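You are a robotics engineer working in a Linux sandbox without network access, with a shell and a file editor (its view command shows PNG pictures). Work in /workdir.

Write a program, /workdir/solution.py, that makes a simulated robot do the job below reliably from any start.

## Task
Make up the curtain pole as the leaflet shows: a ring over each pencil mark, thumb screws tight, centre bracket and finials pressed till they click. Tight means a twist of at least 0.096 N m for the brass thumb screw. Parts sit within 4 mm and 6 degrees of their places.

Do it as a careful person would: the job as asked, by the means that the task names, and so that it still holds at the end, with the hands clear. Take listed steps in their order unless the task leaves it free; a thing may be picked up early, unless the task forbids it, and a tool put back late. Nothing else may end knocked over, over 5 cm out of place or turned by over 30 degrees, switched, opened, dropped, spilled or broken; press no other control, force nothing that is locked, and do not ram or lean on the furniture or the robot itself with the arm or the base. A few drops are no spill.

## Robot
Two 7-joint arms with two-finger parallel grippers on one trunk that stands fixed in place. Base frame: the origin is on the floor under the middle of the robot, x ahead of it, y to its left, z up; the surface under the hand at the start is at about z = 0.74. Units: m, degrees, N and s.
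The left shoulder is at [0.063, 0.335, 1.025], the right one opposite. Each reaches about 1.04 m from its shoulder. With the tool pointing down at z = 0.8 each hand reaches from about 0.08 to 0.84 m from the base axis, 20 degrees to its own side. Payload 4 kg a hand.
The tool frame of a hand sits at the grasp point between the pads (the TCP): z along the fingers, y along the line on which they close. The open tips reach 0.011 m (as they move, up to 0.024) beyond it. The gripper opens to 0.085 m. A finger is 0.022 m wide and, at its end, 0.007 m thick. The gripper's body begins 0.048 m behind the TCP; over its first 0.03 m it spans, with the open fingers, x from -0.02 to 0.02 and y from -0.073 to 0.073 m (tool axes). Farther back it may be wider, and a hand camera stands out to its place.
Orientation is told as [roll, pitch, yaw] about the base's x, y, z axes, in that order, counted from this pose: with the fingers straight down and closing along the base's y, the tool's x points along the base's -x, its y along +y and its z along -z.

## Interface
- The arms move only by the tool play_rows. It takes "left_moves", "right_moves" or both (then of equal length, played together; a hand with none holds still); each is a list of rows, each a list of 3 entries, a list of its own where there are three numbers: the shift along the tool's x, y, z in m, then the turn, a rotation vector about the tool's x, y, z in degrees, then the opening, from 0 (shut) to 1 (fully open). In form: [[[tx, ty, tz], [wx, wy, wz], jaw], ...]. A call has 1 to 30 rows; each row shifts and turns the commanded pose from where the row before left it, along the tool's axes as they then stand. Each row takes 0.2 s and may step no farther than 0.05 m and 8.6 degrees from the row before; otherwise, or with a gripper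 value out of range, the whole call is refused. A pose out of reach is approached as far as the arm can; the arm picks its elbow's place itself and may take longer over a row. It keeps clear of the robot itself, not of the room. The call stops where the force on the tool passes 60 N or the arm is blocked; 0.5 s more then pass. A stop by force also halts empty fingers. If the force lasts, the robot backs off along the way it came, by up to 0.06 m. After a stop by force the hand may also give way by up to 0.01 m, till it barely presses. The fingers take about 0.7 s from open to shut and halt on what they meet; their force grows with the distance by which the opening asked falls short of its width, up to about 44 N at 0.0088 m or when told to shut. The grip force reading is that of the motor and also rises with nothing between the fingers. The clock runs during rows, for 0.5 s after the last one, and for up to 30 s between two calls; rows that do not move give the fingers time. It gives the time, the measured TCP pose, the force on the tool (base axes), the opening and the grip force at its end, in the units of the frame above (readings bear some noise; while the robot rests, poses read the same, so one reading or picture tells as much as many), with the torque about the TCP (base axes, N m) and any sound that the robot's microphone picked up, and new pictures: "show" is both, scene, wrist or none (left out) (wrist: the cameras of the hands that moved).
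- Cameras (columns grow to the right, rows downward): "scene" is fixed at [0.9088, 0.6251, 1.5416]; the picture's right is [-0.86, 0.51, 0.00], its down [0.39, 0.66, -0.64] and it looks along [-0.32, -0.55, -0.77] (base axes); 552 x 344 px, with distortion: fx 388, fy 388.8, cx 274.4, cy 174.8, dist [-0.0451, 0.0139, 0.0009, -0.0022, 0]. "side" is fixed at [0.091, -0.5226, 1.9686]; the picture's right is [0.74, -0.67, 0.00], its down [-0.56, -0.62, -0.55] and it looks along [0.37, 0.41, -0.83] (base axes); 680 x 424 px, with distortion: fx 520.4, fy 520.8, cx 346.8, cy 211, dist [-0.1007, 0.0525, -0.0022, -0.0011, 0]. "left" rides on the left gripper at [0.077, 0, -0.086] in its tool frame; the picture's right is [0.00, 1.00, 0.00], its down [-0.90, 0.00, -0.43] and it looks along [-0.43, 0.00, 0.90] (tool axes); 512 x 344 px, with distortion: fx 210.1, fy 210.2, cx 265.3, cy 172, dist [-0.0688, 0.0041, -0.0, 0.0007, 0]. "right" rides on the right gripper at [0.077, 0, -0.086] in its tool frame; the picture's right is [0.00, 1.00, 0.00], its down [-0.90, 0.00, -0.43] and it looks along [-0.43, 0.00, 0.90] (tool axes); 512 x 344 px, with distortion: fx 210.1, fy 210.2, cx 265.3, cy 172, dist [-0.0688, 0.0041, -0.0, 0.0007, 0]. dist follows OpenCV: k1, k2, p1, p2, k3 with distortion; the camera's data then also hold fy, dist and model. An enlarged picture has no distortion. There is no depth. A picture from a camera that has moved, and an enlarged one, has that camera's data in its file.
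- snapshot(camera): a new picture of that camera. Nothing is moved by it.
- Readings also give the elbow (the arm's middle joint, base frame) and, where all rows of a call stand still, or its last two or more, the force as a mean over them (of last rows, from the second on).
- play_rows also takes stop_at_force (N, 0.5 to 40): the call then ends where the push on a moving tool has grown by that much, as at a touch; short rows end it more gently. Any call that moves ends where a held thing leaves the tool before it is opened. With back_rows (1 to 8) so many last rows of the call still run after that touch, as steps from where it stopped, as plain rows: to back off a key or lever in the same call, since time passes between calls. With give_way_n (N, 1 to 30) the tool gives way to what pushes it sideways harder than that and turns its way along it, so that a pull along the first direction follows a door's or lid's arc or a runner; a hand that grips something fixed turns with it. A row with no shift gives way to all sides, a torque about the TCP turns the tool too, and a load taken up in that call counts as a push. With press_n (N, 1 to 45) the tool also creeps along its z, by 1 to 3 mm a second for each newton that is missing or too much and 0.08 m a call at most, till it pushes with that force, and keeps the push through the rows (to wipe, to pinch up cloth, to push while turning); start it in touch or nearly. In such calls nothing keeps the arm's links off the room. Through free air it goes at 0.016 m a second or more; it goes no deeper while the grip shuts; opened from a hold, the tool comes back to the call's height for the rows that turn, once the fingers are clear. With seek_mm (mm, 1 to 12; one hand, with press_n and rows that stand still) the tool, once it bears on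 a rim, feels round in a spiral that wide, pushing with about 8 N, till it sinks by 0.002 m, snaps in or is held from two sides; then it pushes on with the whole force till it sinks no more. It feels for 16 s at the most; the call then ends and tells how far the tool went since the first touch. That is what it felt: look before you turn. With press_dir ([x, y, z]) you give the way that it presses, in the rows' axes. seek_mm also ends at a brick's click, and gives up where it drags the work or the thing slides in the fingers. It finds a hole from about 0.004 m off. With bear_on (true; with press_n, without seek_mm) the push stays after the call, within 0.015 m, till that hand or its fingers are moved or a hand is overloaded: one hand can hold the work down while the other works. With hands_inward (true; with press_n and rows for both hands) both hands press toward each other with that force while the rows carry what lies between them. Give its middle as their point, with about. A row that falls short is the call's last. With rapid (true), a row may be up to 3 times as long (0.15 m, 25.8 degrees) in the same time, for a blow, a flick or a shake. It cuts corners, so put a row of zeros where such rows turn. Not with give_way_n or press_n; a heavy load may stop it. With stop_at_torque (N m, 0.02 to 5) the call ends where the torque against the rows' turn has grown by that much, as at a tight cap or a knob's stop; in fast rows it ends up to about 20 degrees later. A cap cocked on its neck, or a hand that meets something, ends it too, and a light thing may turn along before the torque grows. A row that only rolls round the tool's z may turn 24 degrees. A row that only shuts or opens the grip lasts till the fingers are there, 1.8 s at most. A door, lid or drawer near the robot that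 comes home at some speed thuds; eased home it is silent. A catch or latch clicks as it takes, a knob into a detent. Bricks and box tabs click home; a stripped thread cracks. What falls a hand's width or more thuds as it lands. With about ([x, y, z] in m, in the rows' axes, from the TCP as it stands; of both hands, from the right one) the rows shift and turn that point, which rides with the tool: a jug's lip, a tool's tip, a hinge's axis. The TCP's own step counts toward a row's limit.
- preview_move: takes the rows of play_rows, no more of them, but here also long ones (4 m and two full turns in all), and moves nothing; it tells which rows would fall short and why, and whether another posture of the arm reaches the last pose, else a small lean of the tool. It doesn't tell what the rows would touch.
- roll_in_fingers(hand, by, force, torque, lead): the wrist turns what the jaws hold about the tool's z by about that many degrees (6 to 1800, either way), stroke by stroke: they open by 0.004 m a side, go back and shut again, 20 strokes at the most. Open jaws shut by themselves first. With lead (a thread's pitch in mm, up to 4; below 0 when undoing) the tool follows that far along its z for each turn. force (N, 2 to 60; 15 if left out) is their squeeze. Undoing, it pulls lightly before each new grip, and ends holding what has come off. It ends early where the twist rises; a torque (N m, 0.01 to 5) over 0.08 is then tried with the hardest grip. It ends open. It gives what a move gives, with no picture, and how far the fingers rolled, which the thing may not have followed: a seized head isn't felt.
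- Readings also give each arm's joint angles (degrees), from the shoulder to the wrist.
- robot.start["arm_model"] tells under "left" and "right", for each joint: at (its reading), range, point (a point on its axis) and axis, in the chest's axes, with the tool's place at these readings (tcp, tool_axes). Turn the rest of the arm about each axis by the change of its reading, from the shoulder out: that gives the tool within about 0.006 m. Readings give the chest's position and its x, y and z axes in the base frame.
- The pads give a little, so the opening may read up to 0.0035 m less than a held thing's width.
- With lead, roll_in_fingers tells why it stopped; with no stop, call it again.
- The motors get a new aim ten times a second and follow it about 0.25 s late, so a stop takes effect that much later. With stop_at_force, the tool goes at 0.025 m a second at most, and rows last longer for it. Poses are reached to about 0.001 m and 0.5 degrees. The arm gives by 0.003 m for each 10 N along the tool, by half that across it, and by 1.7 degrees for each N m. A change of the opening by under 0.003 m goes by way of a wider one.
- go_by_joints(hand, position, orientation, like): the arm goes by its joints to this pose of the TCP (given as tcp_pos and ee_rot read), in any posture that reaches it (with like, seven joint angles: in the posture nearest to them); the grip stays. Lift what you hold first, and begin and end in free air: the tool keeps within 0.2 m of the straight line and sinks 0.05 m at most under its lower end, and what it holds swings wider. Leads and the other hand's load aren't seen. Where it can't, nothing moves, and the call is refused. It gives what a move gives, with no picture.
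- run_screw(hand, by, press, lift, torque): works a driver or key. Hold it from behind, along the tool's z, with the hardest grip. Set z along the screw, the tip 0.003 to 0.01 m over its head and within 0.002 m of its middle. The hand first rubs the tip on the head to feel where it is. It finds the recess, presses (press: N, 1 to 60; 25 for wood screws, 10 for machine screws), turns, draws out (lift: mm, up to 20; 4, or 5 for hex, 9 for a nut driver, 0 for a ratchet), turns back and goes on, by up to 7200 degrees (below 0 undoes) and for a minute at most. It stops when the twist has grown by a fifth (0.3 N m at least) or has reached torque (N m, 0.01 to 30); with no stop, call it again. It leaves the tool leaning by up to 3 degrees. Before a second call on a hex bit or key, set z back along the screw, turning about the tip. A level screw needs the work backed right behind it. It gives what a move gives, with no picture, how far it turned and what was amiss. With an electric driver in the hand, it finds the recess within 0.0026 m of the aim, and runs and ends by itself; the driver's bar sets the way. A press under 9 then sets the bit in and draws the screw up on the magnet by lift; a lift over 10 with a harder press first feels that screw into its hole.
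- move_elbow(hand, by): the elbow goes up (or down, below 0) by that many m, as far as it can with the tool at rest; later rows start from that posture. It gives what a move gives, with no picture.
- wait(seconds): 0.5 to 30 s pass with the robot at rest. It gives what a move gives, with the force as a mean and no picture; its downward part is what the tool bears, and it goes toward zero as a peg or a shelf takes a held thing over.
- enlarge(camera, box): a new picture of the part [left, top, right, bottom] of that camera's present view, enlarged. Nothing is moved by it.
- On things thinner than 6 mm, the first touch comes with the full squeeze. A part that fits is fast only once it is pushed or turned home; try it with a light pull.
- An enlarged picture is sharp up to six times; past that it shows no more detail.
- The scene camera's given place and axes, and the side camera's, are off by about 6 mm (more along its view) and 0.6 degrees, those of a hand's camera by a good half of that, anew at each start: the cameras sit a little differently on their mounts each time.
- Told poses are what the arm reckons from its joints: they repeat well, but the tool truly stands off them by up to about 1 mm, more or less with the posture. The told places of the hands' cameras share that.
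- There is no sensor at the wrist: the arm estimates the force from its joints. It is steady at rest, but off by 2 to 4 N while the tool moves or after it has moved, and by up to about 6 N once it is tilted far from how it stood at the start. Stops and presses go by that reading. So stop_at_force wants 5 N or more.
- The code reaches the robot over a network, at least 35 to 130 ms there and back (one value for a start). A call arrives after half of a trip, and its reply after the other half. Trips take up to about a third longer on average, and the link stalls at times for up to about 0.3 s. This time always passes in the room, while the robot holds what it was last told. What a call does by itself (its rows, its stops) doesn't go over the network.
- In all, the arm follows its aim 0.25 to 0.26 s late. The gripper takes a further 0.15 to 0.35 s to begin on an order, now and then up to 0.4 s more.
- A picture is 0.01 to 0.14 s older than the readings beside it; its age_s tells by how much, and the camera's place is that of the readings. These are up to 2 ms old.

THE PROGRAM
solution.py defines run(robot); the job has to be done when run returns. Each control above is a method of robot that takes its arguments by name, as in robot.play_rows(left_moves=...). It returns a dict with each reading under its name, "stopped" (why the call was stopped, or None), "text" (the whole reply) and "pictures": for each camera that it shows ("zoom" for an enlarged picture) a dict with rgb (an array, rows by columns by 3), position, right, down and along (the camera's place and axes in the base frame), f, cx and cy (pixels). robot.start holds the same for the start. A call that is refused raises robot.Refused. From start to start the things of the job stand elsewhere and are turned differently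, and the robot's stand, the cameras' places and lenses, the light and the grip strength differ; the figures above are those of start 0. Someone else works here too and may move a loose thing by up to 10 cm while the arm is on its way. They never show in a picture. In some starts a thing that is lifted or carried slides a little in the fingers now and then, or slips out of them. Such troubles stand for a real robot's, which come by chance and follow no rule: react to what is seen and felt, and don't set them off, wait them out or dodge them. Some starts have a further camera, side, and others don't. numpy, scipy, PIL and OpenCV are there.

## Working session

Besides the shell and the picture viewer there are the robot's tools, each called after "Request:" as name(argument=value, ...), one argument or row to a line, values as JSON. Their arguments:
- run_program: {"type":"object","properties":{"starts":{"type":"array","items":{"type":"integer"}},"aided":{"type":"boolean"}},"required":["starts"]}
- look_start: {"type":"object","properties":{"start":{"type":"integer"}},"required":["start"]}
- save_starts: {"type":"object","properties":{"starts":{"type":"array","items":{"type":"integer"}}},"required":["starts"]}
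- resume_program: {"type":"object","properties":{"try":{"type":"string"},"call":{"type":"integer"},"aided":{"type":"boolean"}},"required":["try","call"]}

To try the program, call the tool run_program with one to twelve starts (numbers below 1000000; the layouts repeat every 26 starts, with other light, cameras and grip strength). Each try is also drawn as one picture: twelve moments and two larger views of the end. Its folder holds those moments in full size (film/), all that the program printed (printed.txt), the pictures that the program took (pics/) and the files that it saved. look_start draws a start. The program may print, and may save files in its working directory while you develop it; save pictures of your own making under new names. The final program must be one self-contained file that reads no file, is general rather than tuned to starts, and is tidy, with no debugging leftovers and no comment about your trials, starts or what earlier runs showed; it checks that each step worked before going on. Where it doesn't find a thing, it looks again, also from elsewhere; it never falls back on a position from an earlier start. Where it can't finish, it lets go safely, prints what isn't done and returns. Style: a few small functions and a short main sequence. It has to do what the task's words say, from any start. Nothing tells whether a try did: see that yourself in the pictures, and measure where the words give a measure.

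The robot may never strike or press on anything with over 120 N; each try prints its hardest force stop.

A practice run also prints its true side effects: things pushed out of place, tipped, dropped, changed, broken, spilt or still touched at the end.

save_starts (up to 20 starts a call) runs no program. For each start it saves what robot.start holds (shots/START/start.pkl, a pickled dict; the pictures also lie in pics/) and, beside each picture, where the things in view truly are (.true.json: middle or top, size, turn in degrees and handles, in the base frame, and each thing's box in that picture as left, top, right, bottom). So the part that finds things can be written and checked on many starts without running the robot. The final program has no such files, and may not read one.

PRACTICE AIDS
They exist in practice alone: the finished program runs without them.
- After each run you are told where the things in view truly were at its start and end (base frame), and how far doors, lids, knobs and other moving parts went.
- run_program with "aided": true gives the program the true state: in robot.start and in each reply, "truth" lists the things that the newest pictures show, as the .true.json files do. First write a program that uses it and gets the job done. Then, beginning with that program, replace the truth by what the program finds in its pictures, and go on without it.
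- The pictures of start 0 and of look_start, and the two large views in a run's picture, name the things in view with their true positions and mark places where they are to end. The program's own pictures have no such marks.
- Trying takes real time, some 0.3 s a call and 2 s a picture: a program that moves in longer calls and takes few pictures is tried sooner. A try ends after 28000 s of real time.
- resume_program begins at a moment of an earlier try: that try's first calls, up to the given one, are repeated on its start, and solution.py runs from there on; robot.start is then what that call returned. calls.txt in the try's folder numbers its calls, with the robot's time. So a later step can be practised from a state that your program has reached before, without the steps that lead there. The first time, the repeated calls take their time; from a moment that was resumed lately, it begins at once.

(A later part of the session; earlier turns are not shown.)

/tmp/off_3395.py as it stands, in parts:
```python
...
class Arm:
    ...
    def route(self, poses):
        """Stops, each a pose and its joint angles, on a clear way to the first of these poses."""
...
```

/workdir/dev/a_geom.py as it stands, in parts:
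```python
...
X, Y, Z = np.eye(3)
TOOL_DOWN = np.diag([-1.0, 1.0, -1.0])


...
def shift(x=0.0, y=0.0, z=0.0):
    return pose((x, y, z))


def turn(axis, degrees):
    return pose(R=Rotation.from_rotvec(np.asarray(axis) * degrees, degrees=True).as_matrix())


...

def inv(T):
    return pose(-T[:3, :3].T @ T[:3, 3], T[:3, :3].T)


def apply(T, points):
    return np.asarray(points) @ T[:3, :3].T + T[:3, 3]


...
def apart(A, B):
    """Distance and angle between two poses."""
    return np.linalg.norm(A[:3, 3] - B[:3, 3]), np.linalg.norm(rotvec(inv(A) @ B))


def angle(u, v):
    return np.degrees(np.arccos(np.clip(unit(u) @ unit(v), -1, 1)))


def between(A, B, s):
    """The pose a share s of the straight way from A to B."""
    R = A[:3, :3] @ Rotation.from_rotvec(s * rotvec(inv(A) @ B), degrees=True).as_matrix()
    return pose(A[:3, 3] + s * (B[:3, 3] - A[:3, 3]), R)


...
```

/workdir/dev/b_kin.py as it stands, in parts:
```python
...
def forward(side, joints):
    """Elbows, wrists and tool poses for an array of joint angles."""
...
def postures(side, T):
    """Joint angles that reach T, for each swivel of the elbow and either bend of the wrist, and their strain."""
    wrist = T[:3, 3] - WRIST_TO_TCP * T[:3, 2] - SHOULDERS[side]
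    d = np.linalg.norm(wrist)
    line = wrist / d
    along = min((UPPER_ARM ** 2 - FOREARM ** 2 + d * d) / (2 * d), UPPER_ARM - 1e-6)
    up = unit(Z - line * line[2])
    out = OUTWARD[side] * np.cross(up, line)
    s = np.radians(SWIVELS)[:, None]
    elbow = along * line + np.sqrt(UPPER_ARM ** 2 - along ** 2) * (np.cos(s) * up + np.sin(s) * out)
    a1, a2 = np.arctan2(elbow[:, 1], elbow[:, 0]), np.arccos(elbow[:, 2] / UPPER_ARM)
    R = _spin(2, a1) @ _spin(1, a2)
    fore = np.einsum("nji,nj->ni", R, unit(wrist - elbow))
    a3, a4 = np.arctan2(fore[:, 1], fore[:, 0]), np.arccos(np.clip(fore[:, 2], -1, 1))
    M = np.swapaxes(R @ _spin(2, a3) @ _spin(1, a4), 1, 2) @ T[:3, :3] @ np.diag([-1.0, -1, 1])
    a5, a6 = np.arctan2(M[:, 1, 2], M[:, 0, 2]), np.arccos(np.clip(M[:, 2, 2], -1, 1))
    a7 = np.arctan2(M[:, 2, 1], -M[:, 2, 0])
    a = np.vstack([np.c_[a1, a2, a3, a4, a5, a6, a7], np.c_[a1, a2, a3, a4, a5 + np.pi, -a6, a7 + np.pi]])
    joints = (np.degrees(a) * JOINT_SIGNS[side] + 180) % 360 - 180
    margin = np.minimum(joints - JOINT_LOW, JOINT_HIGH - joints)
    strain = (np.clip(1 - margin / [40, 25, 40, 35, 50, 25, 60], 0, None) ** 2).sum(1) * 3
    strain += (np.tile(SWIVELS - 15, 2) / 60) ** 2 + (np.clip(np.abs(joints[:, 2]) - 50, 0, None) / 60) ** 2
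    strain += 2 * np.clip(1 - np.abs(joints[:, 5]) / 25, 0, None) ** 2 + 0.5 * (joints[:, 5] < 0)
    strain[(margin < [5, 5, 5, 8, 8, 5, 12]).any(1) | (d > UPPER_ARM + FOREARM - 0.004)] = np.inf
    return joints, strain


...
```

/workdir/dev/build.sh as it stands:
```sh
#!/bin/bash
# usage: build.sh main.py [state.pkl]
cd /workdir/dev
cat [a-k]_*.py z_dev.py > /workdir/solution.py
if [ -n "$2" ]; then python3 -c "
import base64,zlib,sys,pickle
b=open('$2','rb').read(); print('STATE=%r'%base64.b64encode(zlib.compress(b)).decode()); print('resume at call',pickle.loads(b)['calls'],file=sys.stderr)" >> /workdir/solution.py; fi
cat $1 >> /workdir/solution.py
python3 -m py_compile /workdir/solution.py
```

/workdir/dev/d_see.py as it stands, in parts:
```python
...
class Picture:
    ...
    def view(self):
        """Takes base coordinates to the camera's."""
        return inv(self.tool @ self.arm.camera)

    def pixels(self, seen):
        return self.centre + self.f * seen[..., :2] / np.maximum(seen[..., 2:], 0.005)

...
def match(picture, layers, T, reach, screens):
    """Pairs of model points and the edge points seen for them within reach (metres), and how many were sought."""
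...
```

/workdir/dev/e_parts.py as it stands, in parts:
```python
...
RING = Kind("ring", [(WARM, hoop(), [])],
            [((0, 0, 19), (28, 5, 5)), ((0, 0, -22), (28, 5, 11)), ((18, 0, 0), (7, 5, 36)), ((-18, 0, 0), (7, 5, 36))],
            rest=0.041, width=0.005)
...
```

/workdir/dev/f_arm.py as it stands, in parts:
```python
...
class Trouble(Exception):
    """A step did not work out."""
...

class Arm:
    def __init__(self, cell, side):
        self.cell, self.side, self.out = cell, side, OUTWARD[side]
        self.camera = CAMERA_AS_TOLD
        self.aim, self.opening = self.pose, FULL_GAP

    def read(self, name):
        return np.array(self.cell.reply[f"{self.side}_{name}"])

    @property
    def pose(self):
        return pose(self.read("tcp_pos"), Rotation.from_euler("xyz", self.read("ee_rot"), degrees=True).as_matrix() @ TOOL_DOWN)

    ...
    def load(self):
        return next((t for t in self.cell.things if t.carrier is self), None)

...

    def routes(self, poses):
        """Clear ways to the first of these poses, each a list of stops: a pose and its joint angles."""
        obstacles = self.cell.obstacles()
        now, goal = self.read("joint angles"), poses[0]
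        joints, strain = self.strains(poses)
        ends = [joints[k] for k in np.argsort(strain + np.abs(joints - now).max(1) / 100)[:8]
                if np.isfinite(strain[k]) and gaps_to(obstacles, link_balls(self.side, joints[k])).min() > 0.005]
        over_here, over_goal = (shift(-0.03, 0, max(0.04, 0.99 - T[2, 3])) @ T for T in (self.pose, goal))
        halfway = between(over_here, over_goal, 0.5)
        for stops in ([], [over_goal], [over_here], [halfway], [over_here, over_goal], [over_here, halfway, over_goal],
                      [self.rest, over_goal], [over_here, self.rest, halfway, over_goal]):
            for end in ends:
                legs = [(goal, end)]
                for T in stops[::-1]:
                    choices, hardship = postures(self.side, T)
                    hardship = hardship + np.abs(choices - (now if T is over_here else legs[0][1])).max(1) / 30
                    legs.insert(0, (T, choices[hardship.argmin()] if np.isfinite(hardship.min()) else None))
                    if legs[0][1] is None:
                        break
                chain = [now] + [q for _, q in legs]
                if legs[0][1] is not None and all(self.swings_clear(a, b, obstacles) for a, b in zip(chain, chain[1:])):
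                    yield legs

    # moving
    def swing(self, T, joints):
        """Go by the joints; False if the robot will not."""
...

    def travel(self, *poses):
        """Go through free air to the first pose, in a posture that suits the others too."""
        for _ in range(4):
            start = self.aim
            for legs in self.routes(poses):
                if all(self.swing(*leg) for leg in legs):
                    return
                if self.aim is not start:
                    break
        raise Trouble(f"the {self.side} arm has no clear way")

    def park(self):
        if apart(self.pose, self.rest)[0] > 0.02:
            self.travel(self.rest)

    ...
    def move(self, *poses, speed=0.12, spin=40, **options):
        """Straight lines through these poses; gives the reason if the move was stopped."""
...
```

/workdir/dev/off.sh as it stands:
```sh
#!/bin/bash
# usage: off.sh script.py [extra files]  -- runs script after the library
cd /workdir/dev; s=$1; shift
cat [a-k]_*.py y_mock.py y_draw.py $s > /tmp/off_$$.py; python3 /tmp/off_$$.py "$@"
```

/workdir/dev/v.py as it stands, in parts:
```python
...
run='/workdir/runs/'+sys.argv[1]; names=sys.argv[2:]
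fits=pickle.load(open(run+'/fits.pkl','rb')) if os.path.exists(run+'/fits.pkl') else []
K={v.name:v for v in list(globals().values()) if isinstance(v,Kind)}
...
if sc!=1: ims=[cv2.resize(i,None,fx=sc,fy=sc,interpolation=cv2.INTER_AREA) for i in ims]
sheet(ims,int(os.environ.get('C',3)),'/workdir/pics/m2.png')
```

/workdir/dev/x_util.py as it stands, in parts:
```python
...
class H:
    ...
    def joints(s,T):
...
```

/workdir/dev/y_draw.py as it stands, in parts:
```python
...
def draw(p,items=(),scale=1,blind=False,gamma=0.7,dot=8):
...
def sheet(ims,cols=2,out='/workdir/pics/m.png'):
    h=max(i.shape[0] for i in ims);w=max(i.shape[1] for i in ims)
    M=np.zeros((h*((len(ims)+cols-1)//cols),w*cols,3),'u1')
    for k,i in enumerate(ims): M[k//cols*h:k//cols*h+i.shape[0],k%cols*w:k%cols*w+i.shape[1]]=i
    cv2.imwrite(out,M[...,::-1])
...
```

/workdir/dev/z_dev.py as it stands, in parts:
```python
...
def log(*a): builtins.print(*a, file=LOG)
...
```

```bash
cd /workdir/dev; cat > /tmp/t8.py <<'E'
import re,glob
def stats(side,a,b):
    way=np.linspace(a,b,40); T=forward(side,way)[2]; s=np.linspace(0,1,40)
    line=np.linspace(T[0,:3,3],T[-1,:3,3],40)
    dev=max(apart(t,between(T[0],T[-1],k))[1] for t,k in zip(T,s))
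    up=T[:,2,:3]; tilt=max(min(angle(u,up[0]),angle(u,up[-1])) for u in up)
    return f"off {np.linalg.norm(T[:,:3,3]-line,axis=1).max():.3f} sink {min(T[0,2,3],T[-1,2,3])-T[:,2,3].min():.3f} rot {dev:.0f} tilt {tilt:.0f} dq {np.abs(a-b).max():.0f}"
num=lambda s:np.array([float(x) for x in re.findall(r'-?\d+\.?\d*',s)])
seen=set()
for run in ('012','016','020','021','024','026'):
    last={}
    for l in open(glob.glob(f'/workdir/runs/{run}_start0/log.txt')[0]):
        g=re.findall(r'\[[^\]]*\]',l)
        if 'REFUSED' in l:
            side=l.split()[2]; a,b=num(g[3]),num(g[2]); k=(run,g[0],g[3])
            if k not in seen: seen.add(k); print(run,'REF',stats(side,a,b),g[0])
        m=re.match(r'  #(\d+) \S+ (go|pl) ([lr])',l)
        if m:
            side={'l':'left','r':'right'}[m[3]]; g=[x for x in g if ',' not in x or m[2]=='go']
            T=pose(num(g[0]),Rotation.from_euler('xyz',num(g[1]),degrees=True).as_matrix()@TOOL_DOWN); force=float(re.findall(r' g \S+ (\S+)',l)[0])
            if m[2]=='go':
                q=num(g[-1])
                if side in last and force>20: print(run,'ok ',stats(side,last[side],q),m[1])
                last[side]=q
            elif side in last:
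                J,_=postures(side,T); last[side]=J[np.abs(J-last[side]).max(1).argmin()]
E
./off.sh /tmp/t8.py
```

```text
016 ok  off 0.012 sink 0.000 rot 1 tilt 10 dq 20 126
016 ok  off 0.003 sink 0.000 rot 0 tilt 0 dq 10 127
016 ok  off 0.033 sink 0.000 rot 6 tilt 4 dq 71 130
016 ok  off 0.036 sink 0.000 rot 5 tilt 14 dq 70 144
016 ok  off 0.014 sink 0.000 rot 2 tilt 2 dq 25 156
020 ok  off 0.012 sink 0.000 rot 2 tilt 0 dq 42 447
020 ok  off 0.013 sink 0.000 rot 2 tilt 1 dq 45 479
020 ok  off 0.013 sink 0.000 rot 3 tilt 1 dq 45 503
020 ok  off 0.148 sink 0.000 rot 21 tilt 24 dq 112 524
020 ok  off 0.101 sink 0.001 rot 15 tilt 23 dq 85 525
020 ok  off 0.004 sink 0.000 rot 1 tilt 0 dq 17 526
020 ok  off 0.113 sink 0.000 rot 6 tilt 1 dq 78 553
020 ok  off 0.004 sink 0.000 rot 1 tilt 0 dq 14 554
021 ok  off 0.013 sink 0.000 rot 2 tilt 1 dq 43 416
021 ok  off 0.012 sink 0.000 rot 2 tilt 1 dq 45 439
021 ok  off 0.014 sink 0.000 rot 3 tilt 1 dq 46 461
021 ok  off 0.082 sink 0.000 rot 2 tilt 2 dq 65 487
021 ok  off 0.004 sink 0.000 rot 0 tilt 0 dq 11 488
021 ok  off 0.114 sink 0.000 rot 4 tilt 3 dq 76 515
021 ok  off 0.004 sink 0.000 rot 0 tilt 0 dq 19 516
024 ok  off 0.013 sink 0.000 rot 3 tilt 1 dq 46 417
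024 ok  off 0.023 sink 0.000 rot 1 tilt 1 dq 44 448
024 ok  off 0.021 sink 0.000 rot 1 tilt 1 dq 46 475
024 ok  off 0.076 sink 0.000 rot 3 tilt 1 dq 62 501
024 ok  off 0.004 sink 0.000 rot 0 tilt 0 dq 12 502
024 ok  off 0.171 sink 0.000 rot 12 tilt 5 dq 103 532
024 ok  off 0.002 sink 0.000 rot 0 tilt 1 dq 12 533
024 REF off 0.225 sink 0.000 rot 29 tilt 28 dq 104 [ 0.703 -0.151  0.99 ]
024 ok  off 0.020 sink 0.000 rot 2 tilt 2 dq 51 558
024 REF off 0.317 sink 0.000 rot 49 tilt 47 dq 102 [ 0.733 -0.151  0.879]
024 REF off 0.327 sink 0.000 rot 54 tilt 53 dq 110 [ 0.703 -0.151  0.99 ]
024 ok  off 0.003 sink 0.000 rot 1 tilt 0 dq 33 559
024 REF off 0.342 sink 0.000 rot 59 tilt 54 dq 128 [ 0.733 -0.151  0.879]
024 REF off 0.368 sink 0.000 rot 63 tilt 61 dq 119 [ 0.703 -0.151  0.99 ]
024 ok  off 0.004 sink 0.000 rot 1 tilt 1 dq 18 560
024 REF off 0.358 sink 0.000 rot 64 tilt 58 dq 136 [ 0.733 -0.151  0.879]
024 REF off 0.371 sink 0.000 rot 67 tilt 63 dq 136 [ 0.703 -0.151  0.99 ]
024 ok  off 0.002 sink 0.000 rot 0 tilt 0 dq 13 561
024 REF off 0.380 sink 0.000 rot 68 tilt 62 dq 137 [ 0.733 -0.151  0.879]
026 ok  off 0.013 sink 0.000 rot 3 tilt 1 dq 46 414
026 ok  off 0.023 sink 0.000 rot 1 tilt 1 dq 44 441
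026 ok  off 0.022 sink 0.000 rot 1 tilt 1 dq 46 468
026 ok  off 0.083 sink 0.000 rot 2 tilt 2 dq 66 494
026 ok  off 0.005 sink 0.000 rot 0 tilt 1 dq 11 495
026 ok  off 0.064 sink 0.000 rot 7 tilt 6 dq 60 518
026 ok  off 0.041 sink 0.000 rot 2 tilt 1 dq 64 519
026 REF off 0.059 sink 0.000 rot 9 tilt 7 dq 80 [0.52  0.377 0.99 ]
026 REF off 0.082 sink 0.000 rot 10 tilt 10 dq 51 [0.612 0.113 0.99 ]
026 REF off 0.106 sink 0.000 rot 19 tilt 15 dq 79 [0.6  0.38 1.04]
```

```bash
cd /workdir/dev; python3 - <<'E'
s=open('f_arm.py').read()
a=s.index("    def travel("); b=s.index("    def park(self):")
s=s[:a]+'''    def travel(self, *poses):
        """Go through free air to the first pose, in a posture that suits the others too."""
        for _ in range(4):
            legs = self.route(poses)
            if legs and all(self.swing(*leg) for leg in legs):
                return
            self.move(over(self.pose), between(over(self.pose), over(poses[0]), 0.5))
            self.aim = self.pose
        raise Trouble(f"the {self.side} arm has no clear way")

'''+s[b:]
s=s.replace('''    def routes(self, poses):
        """Clear ways to the first of these poses, each a list of stops: a pose and its joint angles."""''','''    def route(self, poses):
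        """Stops, each a pose and its joint angles, on a clear way to the first of these poses."""''')
s=s.replace("                    yield legs\n","                    return legs\n        return None\n")
s=s.replace("over_here, over_goal = (shift(-0.03, 0, max(0.04, 0.99 - T[2, 3])) @ T for T in (self.pose, goal))","over_here, over_goal = over(self.pose), over(goal)")
s=s.replace('''class Arm:
''','''def over(T):
    """A pose above T and above all that stands on the table."""
    return shift(-0.02, 0, max(0.01, 0.99 - T[2, 3])) @ T


class Arm:
''')
open('f_arm.py','w').write(s)
s=open('b_kin.py').read()
s=s.replace("strain += 2 * np.clip(1 - np.abs(joints[:, 5]) / 25, 0, None) ** 2 + 0.5 * (joints[:, 5] < 0)","strain += 4 * np.clip(1 - joints[:, 5] / 25, 0, 1.2) ** 2")
open('b_kin.py','w').write(s)
E
./build.sh m_7.py ../runs/019_start0/state_looked.pkl
```

```text
resume at call 401
```

Request:
resume_program(
  try="019_start0",
  call=401,
  aided=true,
)

```text
start 0: the program ran to its end; ended at 869 s after 217 calls; force stops 0; side effects: none; picture: runs/027_start0/film.png
truly, at the start (base frame, m): oak batten middle [0.783, 0.087, 0.758], turned -91.0 degrees; half pole middle [0.586, -0.022, 0.764], turned -162.0 degrees; end bracket middle [0.855, 0.058, 0.779], turned -6.0 degrees; half pole middle [0.637, -0.011, 0.764], turned -162.0 degrees; end bracket middle [0.644, -0.224, 0.779], turned 24.0 degrees; brass curtain ring middle [0.585, 0.444, 0.778], turned -91.0 degrees; brass curtain ring middle [0.584, 0.41, 0.778], turned -91.0 degrees; brass curtain ring middle [0.584, 0.376, 0.778], turned -91.0 degrees; brass curtain ring middle [0.583, 0.342, 0.778], turned -91.0 degrees; brass curtain ring middle [0.583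, 0.308, 0.778], turned -91.0 degrees; brass curtain ring middle [0.582, 0.274, 0.778], turned -91.0 degrees; centre bracket middle [0.661, -0.435, 0.781], turned -133.0 degrees; brass thumb screw middle [0.578, 0.217, 0.751], turned 67.0 degrees; brass ball finial middle [0.704, -0.262, 0.765], turned -95.0 degrees; brass thumb screw middle [0.716, 0.28, 0.751], turned 172.0 degrees; brass ball finial middle [0.764, -0.284, 0.765], turned 104.0 degrees
truly, at the end (base frame, m): oak batten middle [0.78, 0.087, 0.758], turned -92.0 degrees; half pole middle [0.785, 0.2, 0.827], turned 167.0 degrees; end bracket middle [0.855, 0.058, 0.779], turned -6.0 degrees; half pole middle [0.777, -0.024, 0.829], turned 0.0 degrees; end bracket middle [0.775, -0.108, 0.803], turned 88.0 degrees; brass curtain ring middle [0.777, 0.022, 0.819], turned -90.0 degrees; brass curtain ring middle [0.778, -0.022, 0.818], turned -90.0 degrees; brass curtain ring middle [0.775, -0.067, 0.818], turned -90.0 degrees; brass curtain ring middle [0.785, 0.238, 0.814], turned -91.0 degrees; brass curtain ring middle [0.783, 0.194, 0.816], turned -92.0 degrees; brass curtain ring middle [0.781, 0.151, 0.818], turned -92.0 degrees; centre bracket middle [0.78, 0.087, 0.805], turned -92.0 degrees; brass thumb screw middle [0.781, 0.107, 0.849], turned 23.0 degrees; brass ball finial middle [0.704, -0.262, 0.765], turned -95.0 degrees; brass thumb screw middle [0.716, 0.28, 0.751], turned 172.0 degrees; brass ball finial middle [0.764, -0.284, 0.765], turned 104.0 degrees
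 here, at_goal), thing = min(((best_plan(t, t.pose, ways), t) for t in things), key=lambda p: p[0][0])
    ^^^^^^^^^^^^^^^^^^^^^^^^^^^^^^^^
ValueError: not enough values to unpack (expected 5, got 1)
```

```bash
cd /workdir/runs/027_start0; grep -c REFUSED log.txt; grep -B3 -A200 "STATE rings" log.txt | cut -c1-300 | sed 's/ at \[.*//' | grep -v "fit end br\|'ring\| go " | head -90; grep "TRUE" log.txt | head -1
```

```text
1
    AT ring [  -3.  -152.5   77.2] y [0.005 1.    0.011] z [ 0.    -0.011  1.   ]
      TRUE batten [0.78, 0.087, 0.758] -92.0 [('n ring', [-1.8, -64.1, 78.0], 1.0, 6), ('n ring', [-0.2, -109.1, 76.0], 1.0, 4), ('n ring', [-2.7, -153.2, 75.0], 0.0, 2), ('n ring', [-0.3, 151.1, 74.0], 1.0, 8), ('n ring', [-0.7, 107.0, 76.0], 0.0, 7), ('n ring', [-1.2, 64.0, 78.0], 0.0, 8)] 
STATE rings call 561 time 790.8 real 247
  #564 801.6 pl r1  [0.6115 -0.1514 0.8] [-0.2 69.9 113.9] F [0.15 0.32 1.55]  g 0.0503 0.0   
  #566 803.0 pl r1  [0.6115 -0.1514 0.8] [-0.2 69.9 113.9] F [0.2 0.28 1.47]  g 0.0285 0.0   
  #567 803.8 pl r1  [0.6194 -0.1675 0.7929] [0.0 69.9 113.9] F [0.2 0.0 1.1]  g 0.0285 0.0   
  #568 805.5 pl r5  [0.6386 -0.2104 0.7756] [0.1 70.0 114.0] F [1.7 1.9 0.9]  g 0.0285 0.1   
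  #570 807.0 pl r1  [0.6385 -0.2101 0.7758] [0.1 69.9 114.0] F [1.52 1.56 0.97]  g 0.014 43.8   
  #572 808.5 pl r4  [0.6391 -0.2103 0.836] [0.1 69.9 114.0] F [1.1 -0.3 -1.4]  g 0.014 44.3   
  REFUSED go_by_joints right [ 0.738 -0.162  0.99 ] [ -0.  70. 178.] [ 53.  45.  44. 110. 165.  29. 158.] from [50.9, 70.1, 22.8, 70.2, 47.1, 73.4, -132.0] it found no way there; nothing moved
  #573 812.1 pl r12  [0.6777 -0.1868 0.9901] [-0.4 70.2 145.6] F [0.7 -0.1 -0.3]  g 0.014 43.3   
    fit batten ['p0576'] d=[ 0.5   0.01 -0.07] r=[ 0.  -0.  -0.1] q=0.80 n=148
costs [4.3 3.8 4.6 2.5 3.8 4.4 inf inf inf]
  #577 818.3 pl l1  [0.6 0.3801 1.0399] [-0.1 22.0 -180.0] F [-0.58 1.7 -3.03]  g 0.03 0.1   
    fit half pole ['p0580', 'p0581'] d=[ 0.15 -0.83 -0.3 ] r=[ 0.02 -0.    0.08] q=0.86 n=287
  #582 828.2 pl l3  [0.7603 0.0022 0.8324] [70.1 2.4 -93.3] F [0.7 2.5 -1.6]  g 0.03 0.0   
  #583 829.0 pl l1  [0.7598 0.002 0.8332] [70.1 2.3 -93.3] F [1.1 2.2 -2.6]  g 0.03 0.0   
  #584 829.9 pl l1  [0.7602 0.0013 0.8322] [70.1 2.3 -92.8] F [0.1 2.8 -3.4]  g 0.03 0.1   
  #585 830.7 pl l1  [0.76 0.0017 0.8334] [69.7 2.5 -93.3] F [1.6 3.1 -2.6]  g 0.03 0.2   
  #586 831.5 pl l1  [0.7598 0.0009 0.8326] [69.8 2.5 -93.2] F [1.1 2.9 -1.8]  g 0.03 0.0   
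  #587 832.9 pl l1  [0.7601 0.0011 0.8333] [70.3 2.2 -93.2] F [1.38 2.91 -1.5]  g 0.0156 44.4   
  #588 834.5 pl l1  [0.7618 0.0004 0.8363] [70.3 -0.1 -91.9] F [0.3 2.7 -6.2]  g 0.0156 43.9   
    fit half pole ['p0589', 'p0590'] d=[ 0.09 -0.07 -0.17] r=[-0.02  0.   -0.15] q=0.73 n=252
   tip off [-0.4928  0.      0.2097]
      TRUE batten [0.78, 0.087, 0.758] -92.0 [('f pole', [1.1, 112.1, 87.0], 79.0, 92), ('f pole', [0.9, -111.0, 91.0], 89.0, 90)] 
STATE level-1 call 591 time 834.5 real 310
  #592 836.6 pl r6  [0.7585 -0.1465 0.8044] [-1.3 69.5 176.7] F [0.2 -0.9 -1.1]  g 0.014 43.7   
    fit batten ['p0594'] d=[-1.36 -0.09 -0.1 ] r=[0.   0.   0.28] q=0.96 n=228
    fit half pole ['p0595'] d=[-0.08 -0.24  0.05] r=[-0.    0.    0.24] q=0.81 n=177
   tip off [ 0.3452 -0.      0.2335]
  #596 839.3 pl r6 {'stop_at_force': 6} [0.7597 -0.1468 0.7998] [-0.7 70.8 177.7] F [0.7 -0.2 0.7]  g 0.014 43.2  stopped in row 6 (right hand): the force on the tool changed by as much as was asked; the commanded pose now lies on the row's line, as far along as the tool got {'stopped in row 6 (righ
    AT end bracket [   0.5 -233.8   23.6] y [ 0.002 -1.     0.003] z [-0.006  0.003  1.   ]
  #598 841.0 pl r5 {'stop_at_force': 10} [0.7592 -0.1253 0.8001] [-1.3 70.3 177.1] F [1.3 0.1 1.0]  g 0.014 43.7   
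    AT end bracket [  -0.8 -212.2   23.8] y [ 0.001 -1.    -0.   ] z [ 0.003 -0.     1.   ]
      TRUE batten [0.78, 0.087, 0.758] -92.0 [('f pole', [1.1, 112.1, 87.0], 79.0, 92), ('f pole', [0.9, -111.0, 91.0], 88.0, 90), ('racket', [1.4, -213.1, 64.0], 0.0, 1)] 
  #600 842.3 pl r3 {'stop_at_force': 10} [0.7598 -0.1171 0.8] [-1.7 69.9 176.6] F [1.4 -0.8 -0.5]  g 0.014 43.8   
    AT end bracket [  -0.7 -203.9   23.6] y [-0.001 -1.    -0.003] z [ 0.01  -0.003  1.   ]
      TRUE batten [0.78, 0.087, 0.758] -92.0 [('f pole', [1.1, 112.1, 87.0], 79.0, 92), ('f pole', [0.9, -111.0, 91.0], 89.0, 90), ('racket', [1.2, -205.1, 64.0], 0.0, 1)] 
  #602 843.6 pl r3 {'stop_at_force': 10} [0.7602 -0.1076 0.7999] [-1.4 69.9 176.9] F [-0.5 -3.0 0.5]  g 0.014 44.1   
    AT end bracket [  -0.5 -194.5   23.5] y [-0.001 -1.    -0.001] z [ 0.01  -0.001  1.   ]
      TRUE batten [0.78, 0.087, 0.758] -92.0 [('f pole', [1.1, 112.1, 87.0], 79.0, 92), ('f pole', [0.9, -111.0, 91.0], 89.0, 90), ('racket', [1.8, -195.1, 64.0], 0.0, 0)] 
  #604 844.5 pl r1 {'stop_at_force': 10} [0.7603 -0.1075 0.7999] [-0.9 69.8 177.2] F [-1.1 -5.9 0.6]  g 0.014 44.0   
    AT end bracket [  -0.5 -194.5   23.5] y [-0.004 -1.     0.002] z [0.011 0.002 1.   ]
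      TRUE batten [0.78, 0.087, 0.758] -92.0 [('f pole', [1.1, 112.1, 87.0], 79.0, 92), ('f pole', [0.9, -111.0, 91.0], 89.0, 90), ('racket', [1.8, -195.1, 63.0], 0.0, 0)] 
  #607 846.6 pl l1  [0.7615 0.0018 0.8352] [70.3 -0.2 -91.8] F [1.73 3.8 -2.62]  g 0.0304 0.1   
  #608 847.8 pl l3  [0.7046 0.004 0.8558] [70.3 -0.2 -91.8] F [3.8 1.7 -2.9]  g 0.0304 0.0   
  #609 849.4 pl r1  [0.7604 -0.1073 0.7998] [-0.5 69.9 177.5] F [1.04 -1.22 0.21]  g 0.0218 0.0   
  #610 850.8 pl r3  [0.7038 -0.1021 0.8204] [-1.9 70.1 176.3] F [1.8 -0.1 -0.1]  g 0.0218 0.1   
    fit batten ['p0611'] d=[ 0.71  0.71 -0.27] r=[ 0.01  0.   -0.18] q=0.99 n=326
    AT end bracket [   0.3 -194.8   24.1] y [-0.    -0.998  0.   ] z [0.006 0.    0.999]
      TRUE batten [0.78, 0.087, 0.758] -92.0 [('f pole', [1.1, 113.1, 87.0], 79.0, 92), ('f pole', [0.9, -111.0, 89.0], -88.0, 90), ('racket', [1.8, -195.1, 63.0], 0.0, 0), ('n ring', [-0.7, -65.1, 79.0], 2.0, 5), ('n ring', [1.8, -109.0, 78.0], 2.0, 6), ('n ring', [0.4, -154.1, 78.0], 2.0, 4), ('n 
STATE end-1 call 617 time 868.8 real 378
Traceback (most recent call last):
  File "solution.py", line 1146, in run
    try: body(robot)
         ~~~~^^^^^^^
  File "solution.py", line 1205, in run
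    arm,thing,path=fetch(cell,END,bracket_path(end),[arm_at(cell,end)])
                   ~~~~~^^^^^^^^^^^^^^^^^^^^^^^^^^^^^^^^^^^^^^^^^^^^^^^
  File "solution.py", line 953, in fetch
    (cost, arm, hold, here, at_goal), thing = min(((best_plan(t, t.pose, ways), t) for t in things), key=lambda p: p[0][0])
    ^^^^^^^^^^^^^^^^^^^^^^^^^^^^^^^^
ValueError: not enough values to unpack (expected 5, got 1)

END real 378 calls 617 pics 62
      TRUE batten [0.78, 0.087, 0.758] -92.0 [('n ring', [-1.8, -64.1, 78.0], 1.0, 6), ('n ring', [-0.2, -109.1, 76.0], 1.0, 4), ('n ring', [-2.7, -153.2, 75.0], 0.0, 2), ('n ring', [-0.3, 151.1, 74.0], 1.0, 8), ('n ring', [-0.7, 107.0, 76.0], 0.0, 7), ('n ring', [-1.2, 64.0, 78.0], 0.0, 8)] 
```

```bash
cd /workdir/dev; python3 - <<'E'
s=open('a_geom.py').read()
s=s.replace('''def inv(T):
    return pose(-T[:3, :3].T @ T[:3, 3], T[:3, :3].T)


''','').replace("TOOL_DOWN = np.diag([-1.0, 1.0, -1.0])","TOOL_DOWN = np.diag([-1.0, 1.0, -1.0])\ninv = np.linalg.inv")
open('a_geom.py','w').write(s)
E
grep "fit ring\|AT ring\|   off" ../runs/027_start0/log.txt | cut -c1-75 | head -24; cat > /tmp/v3.py <<'E'
run='/workdir/runs/'+sys.argv[1]
fits=[f for f in pickle.load(open(run+'/fits.pkl','rb')) if f[1]=='ring']
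ims=[]
for ps,k,T0,T in fits[:15]+fits[25:30]:
    p=load(f'{run}/{ps[0]}.pkl'); p.name=ps[0]; im=draw(p,[(RING.layers,T)],gamma=0.6)
    for a in (-10,0,10):
        u=p.pixels(apply(p.view@T@turn(Y,a),(0,0,0.0211))); cv2.line(im,(int(u[0]+14),int(round(u[1]))),(int(u[0]+30+10*(a==0)),int(round(u[1]))),(255,0,0),1)
    x=int(np.clip(u[0]-70,0,im.shape[1]-150)); im=im[:,x:x+150].copy(); cv2.putText(im,ps[0],(4,14),0,0.5,(255,0,255),1); ims.append(im)
sheet(ims,10,'/workdir/pics/m2.png')
E
./off.sh /tmp/v3.py 027_start0
```

```text
    fit ring ['p0404'] d=[-0.48  0.71 -0.18] r=[-0.02 -0.02  0.05] q=0.99 n
    fit ring ['p0408'] d=[-0.52 -0.71 -0.13] r=[-1.03  0.21  0.7 ] q=0.90 n
    fit ring ['p0414'] d=[ 0.26  0.04 -0.02] r=[ 0.75 -0.14 -0.23] q=0.89 n
    fit ring ['p0417'] d=[ 0.32 -0.09  0.22] r=[ 0.17  0.02 -0.16] q=0.78 n
   off [ 0.6386  0.     -1.7758]
    AT ring [ 0.9 64.3 80.4] y [ 0.     1.    -0.005] z [0.002 0.005 1.   ]
    fit ring ['p0428'] d=[-1.69  0.24 -0.4 ] r=[-0.69  0.02 -0.19] q=1.00 n
    AT ring [-1.  64.2 80.1] y [ 0.003  1.    -0.012] z [0.    0.012 1.   ]
    fit ring ['p0431'] d=[-0.94  0.99 -0.22] r=[-0.79 -0.03 -0.03] q=0.96 n
    fit ring ['p0436'] d=[-0.23 -0.49 -0.12] r=[-0.79  0.14  0.36] q=0.89 n
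    fit ring ['p0442'] d=[-0.11  0.44 -0.06] r=[-0.45 -0.04 -1.21] q=0.97 n
    fit ring ['p0445'] d=[0.13 0.08 0.08] r=[ 0.29  0.04 -0.12] q=1.00 n=21
   off [ 2.0416  0.     -3.541 ]
    AT ring [  2.3 108.3  79. ] y [ 0.001  1.    -0.003] z [-0.001  0.003  
    fit ring ['p0455'] d=[-1.67 -0.34 -0.33] r=[ 0.58  0.01 -0.32] q=0.99 n
    AT ring [  0.4 107.7  78.4] y [0.006 1.    0.01 ] z [ 0.   -0.01  1.  ]
    fit ring ['p0458'] d=[-0.64  1.08 -0.15] r=[-0.33 -0.01 -0.08] q=0.99 n
    fit ring ['p0463'] d=[ 0.01 -0.35 -0.08] r=[-0.94  0.09  0.64] q=0.91 n
    fit ring ['p0469'] d=[-0.26  0.33  0.05] r=[-0.04 -0.11 -1.01] q=0.96 n
    fit ring ['p0472'] d=[-0.31  0.2   0.2 ] r=[-0.08 -0.23 -0.16] q=1.00 n
   off [ 2.7083  0.     -5.3108]
    AT ring [  2.6 151.7  77. ] y [-0.003  1.     0.001] z [ 0.    -0.001  
    fit ring ['p0480'] d=[-1.38 -0.36 -0.24] r=[-0.04 -0.01  0.38] q=1.00 n
    AT ring [  1.3 151.6  76.8] y [-0.007  1.    -0.001] z [-0.     0.001  
```

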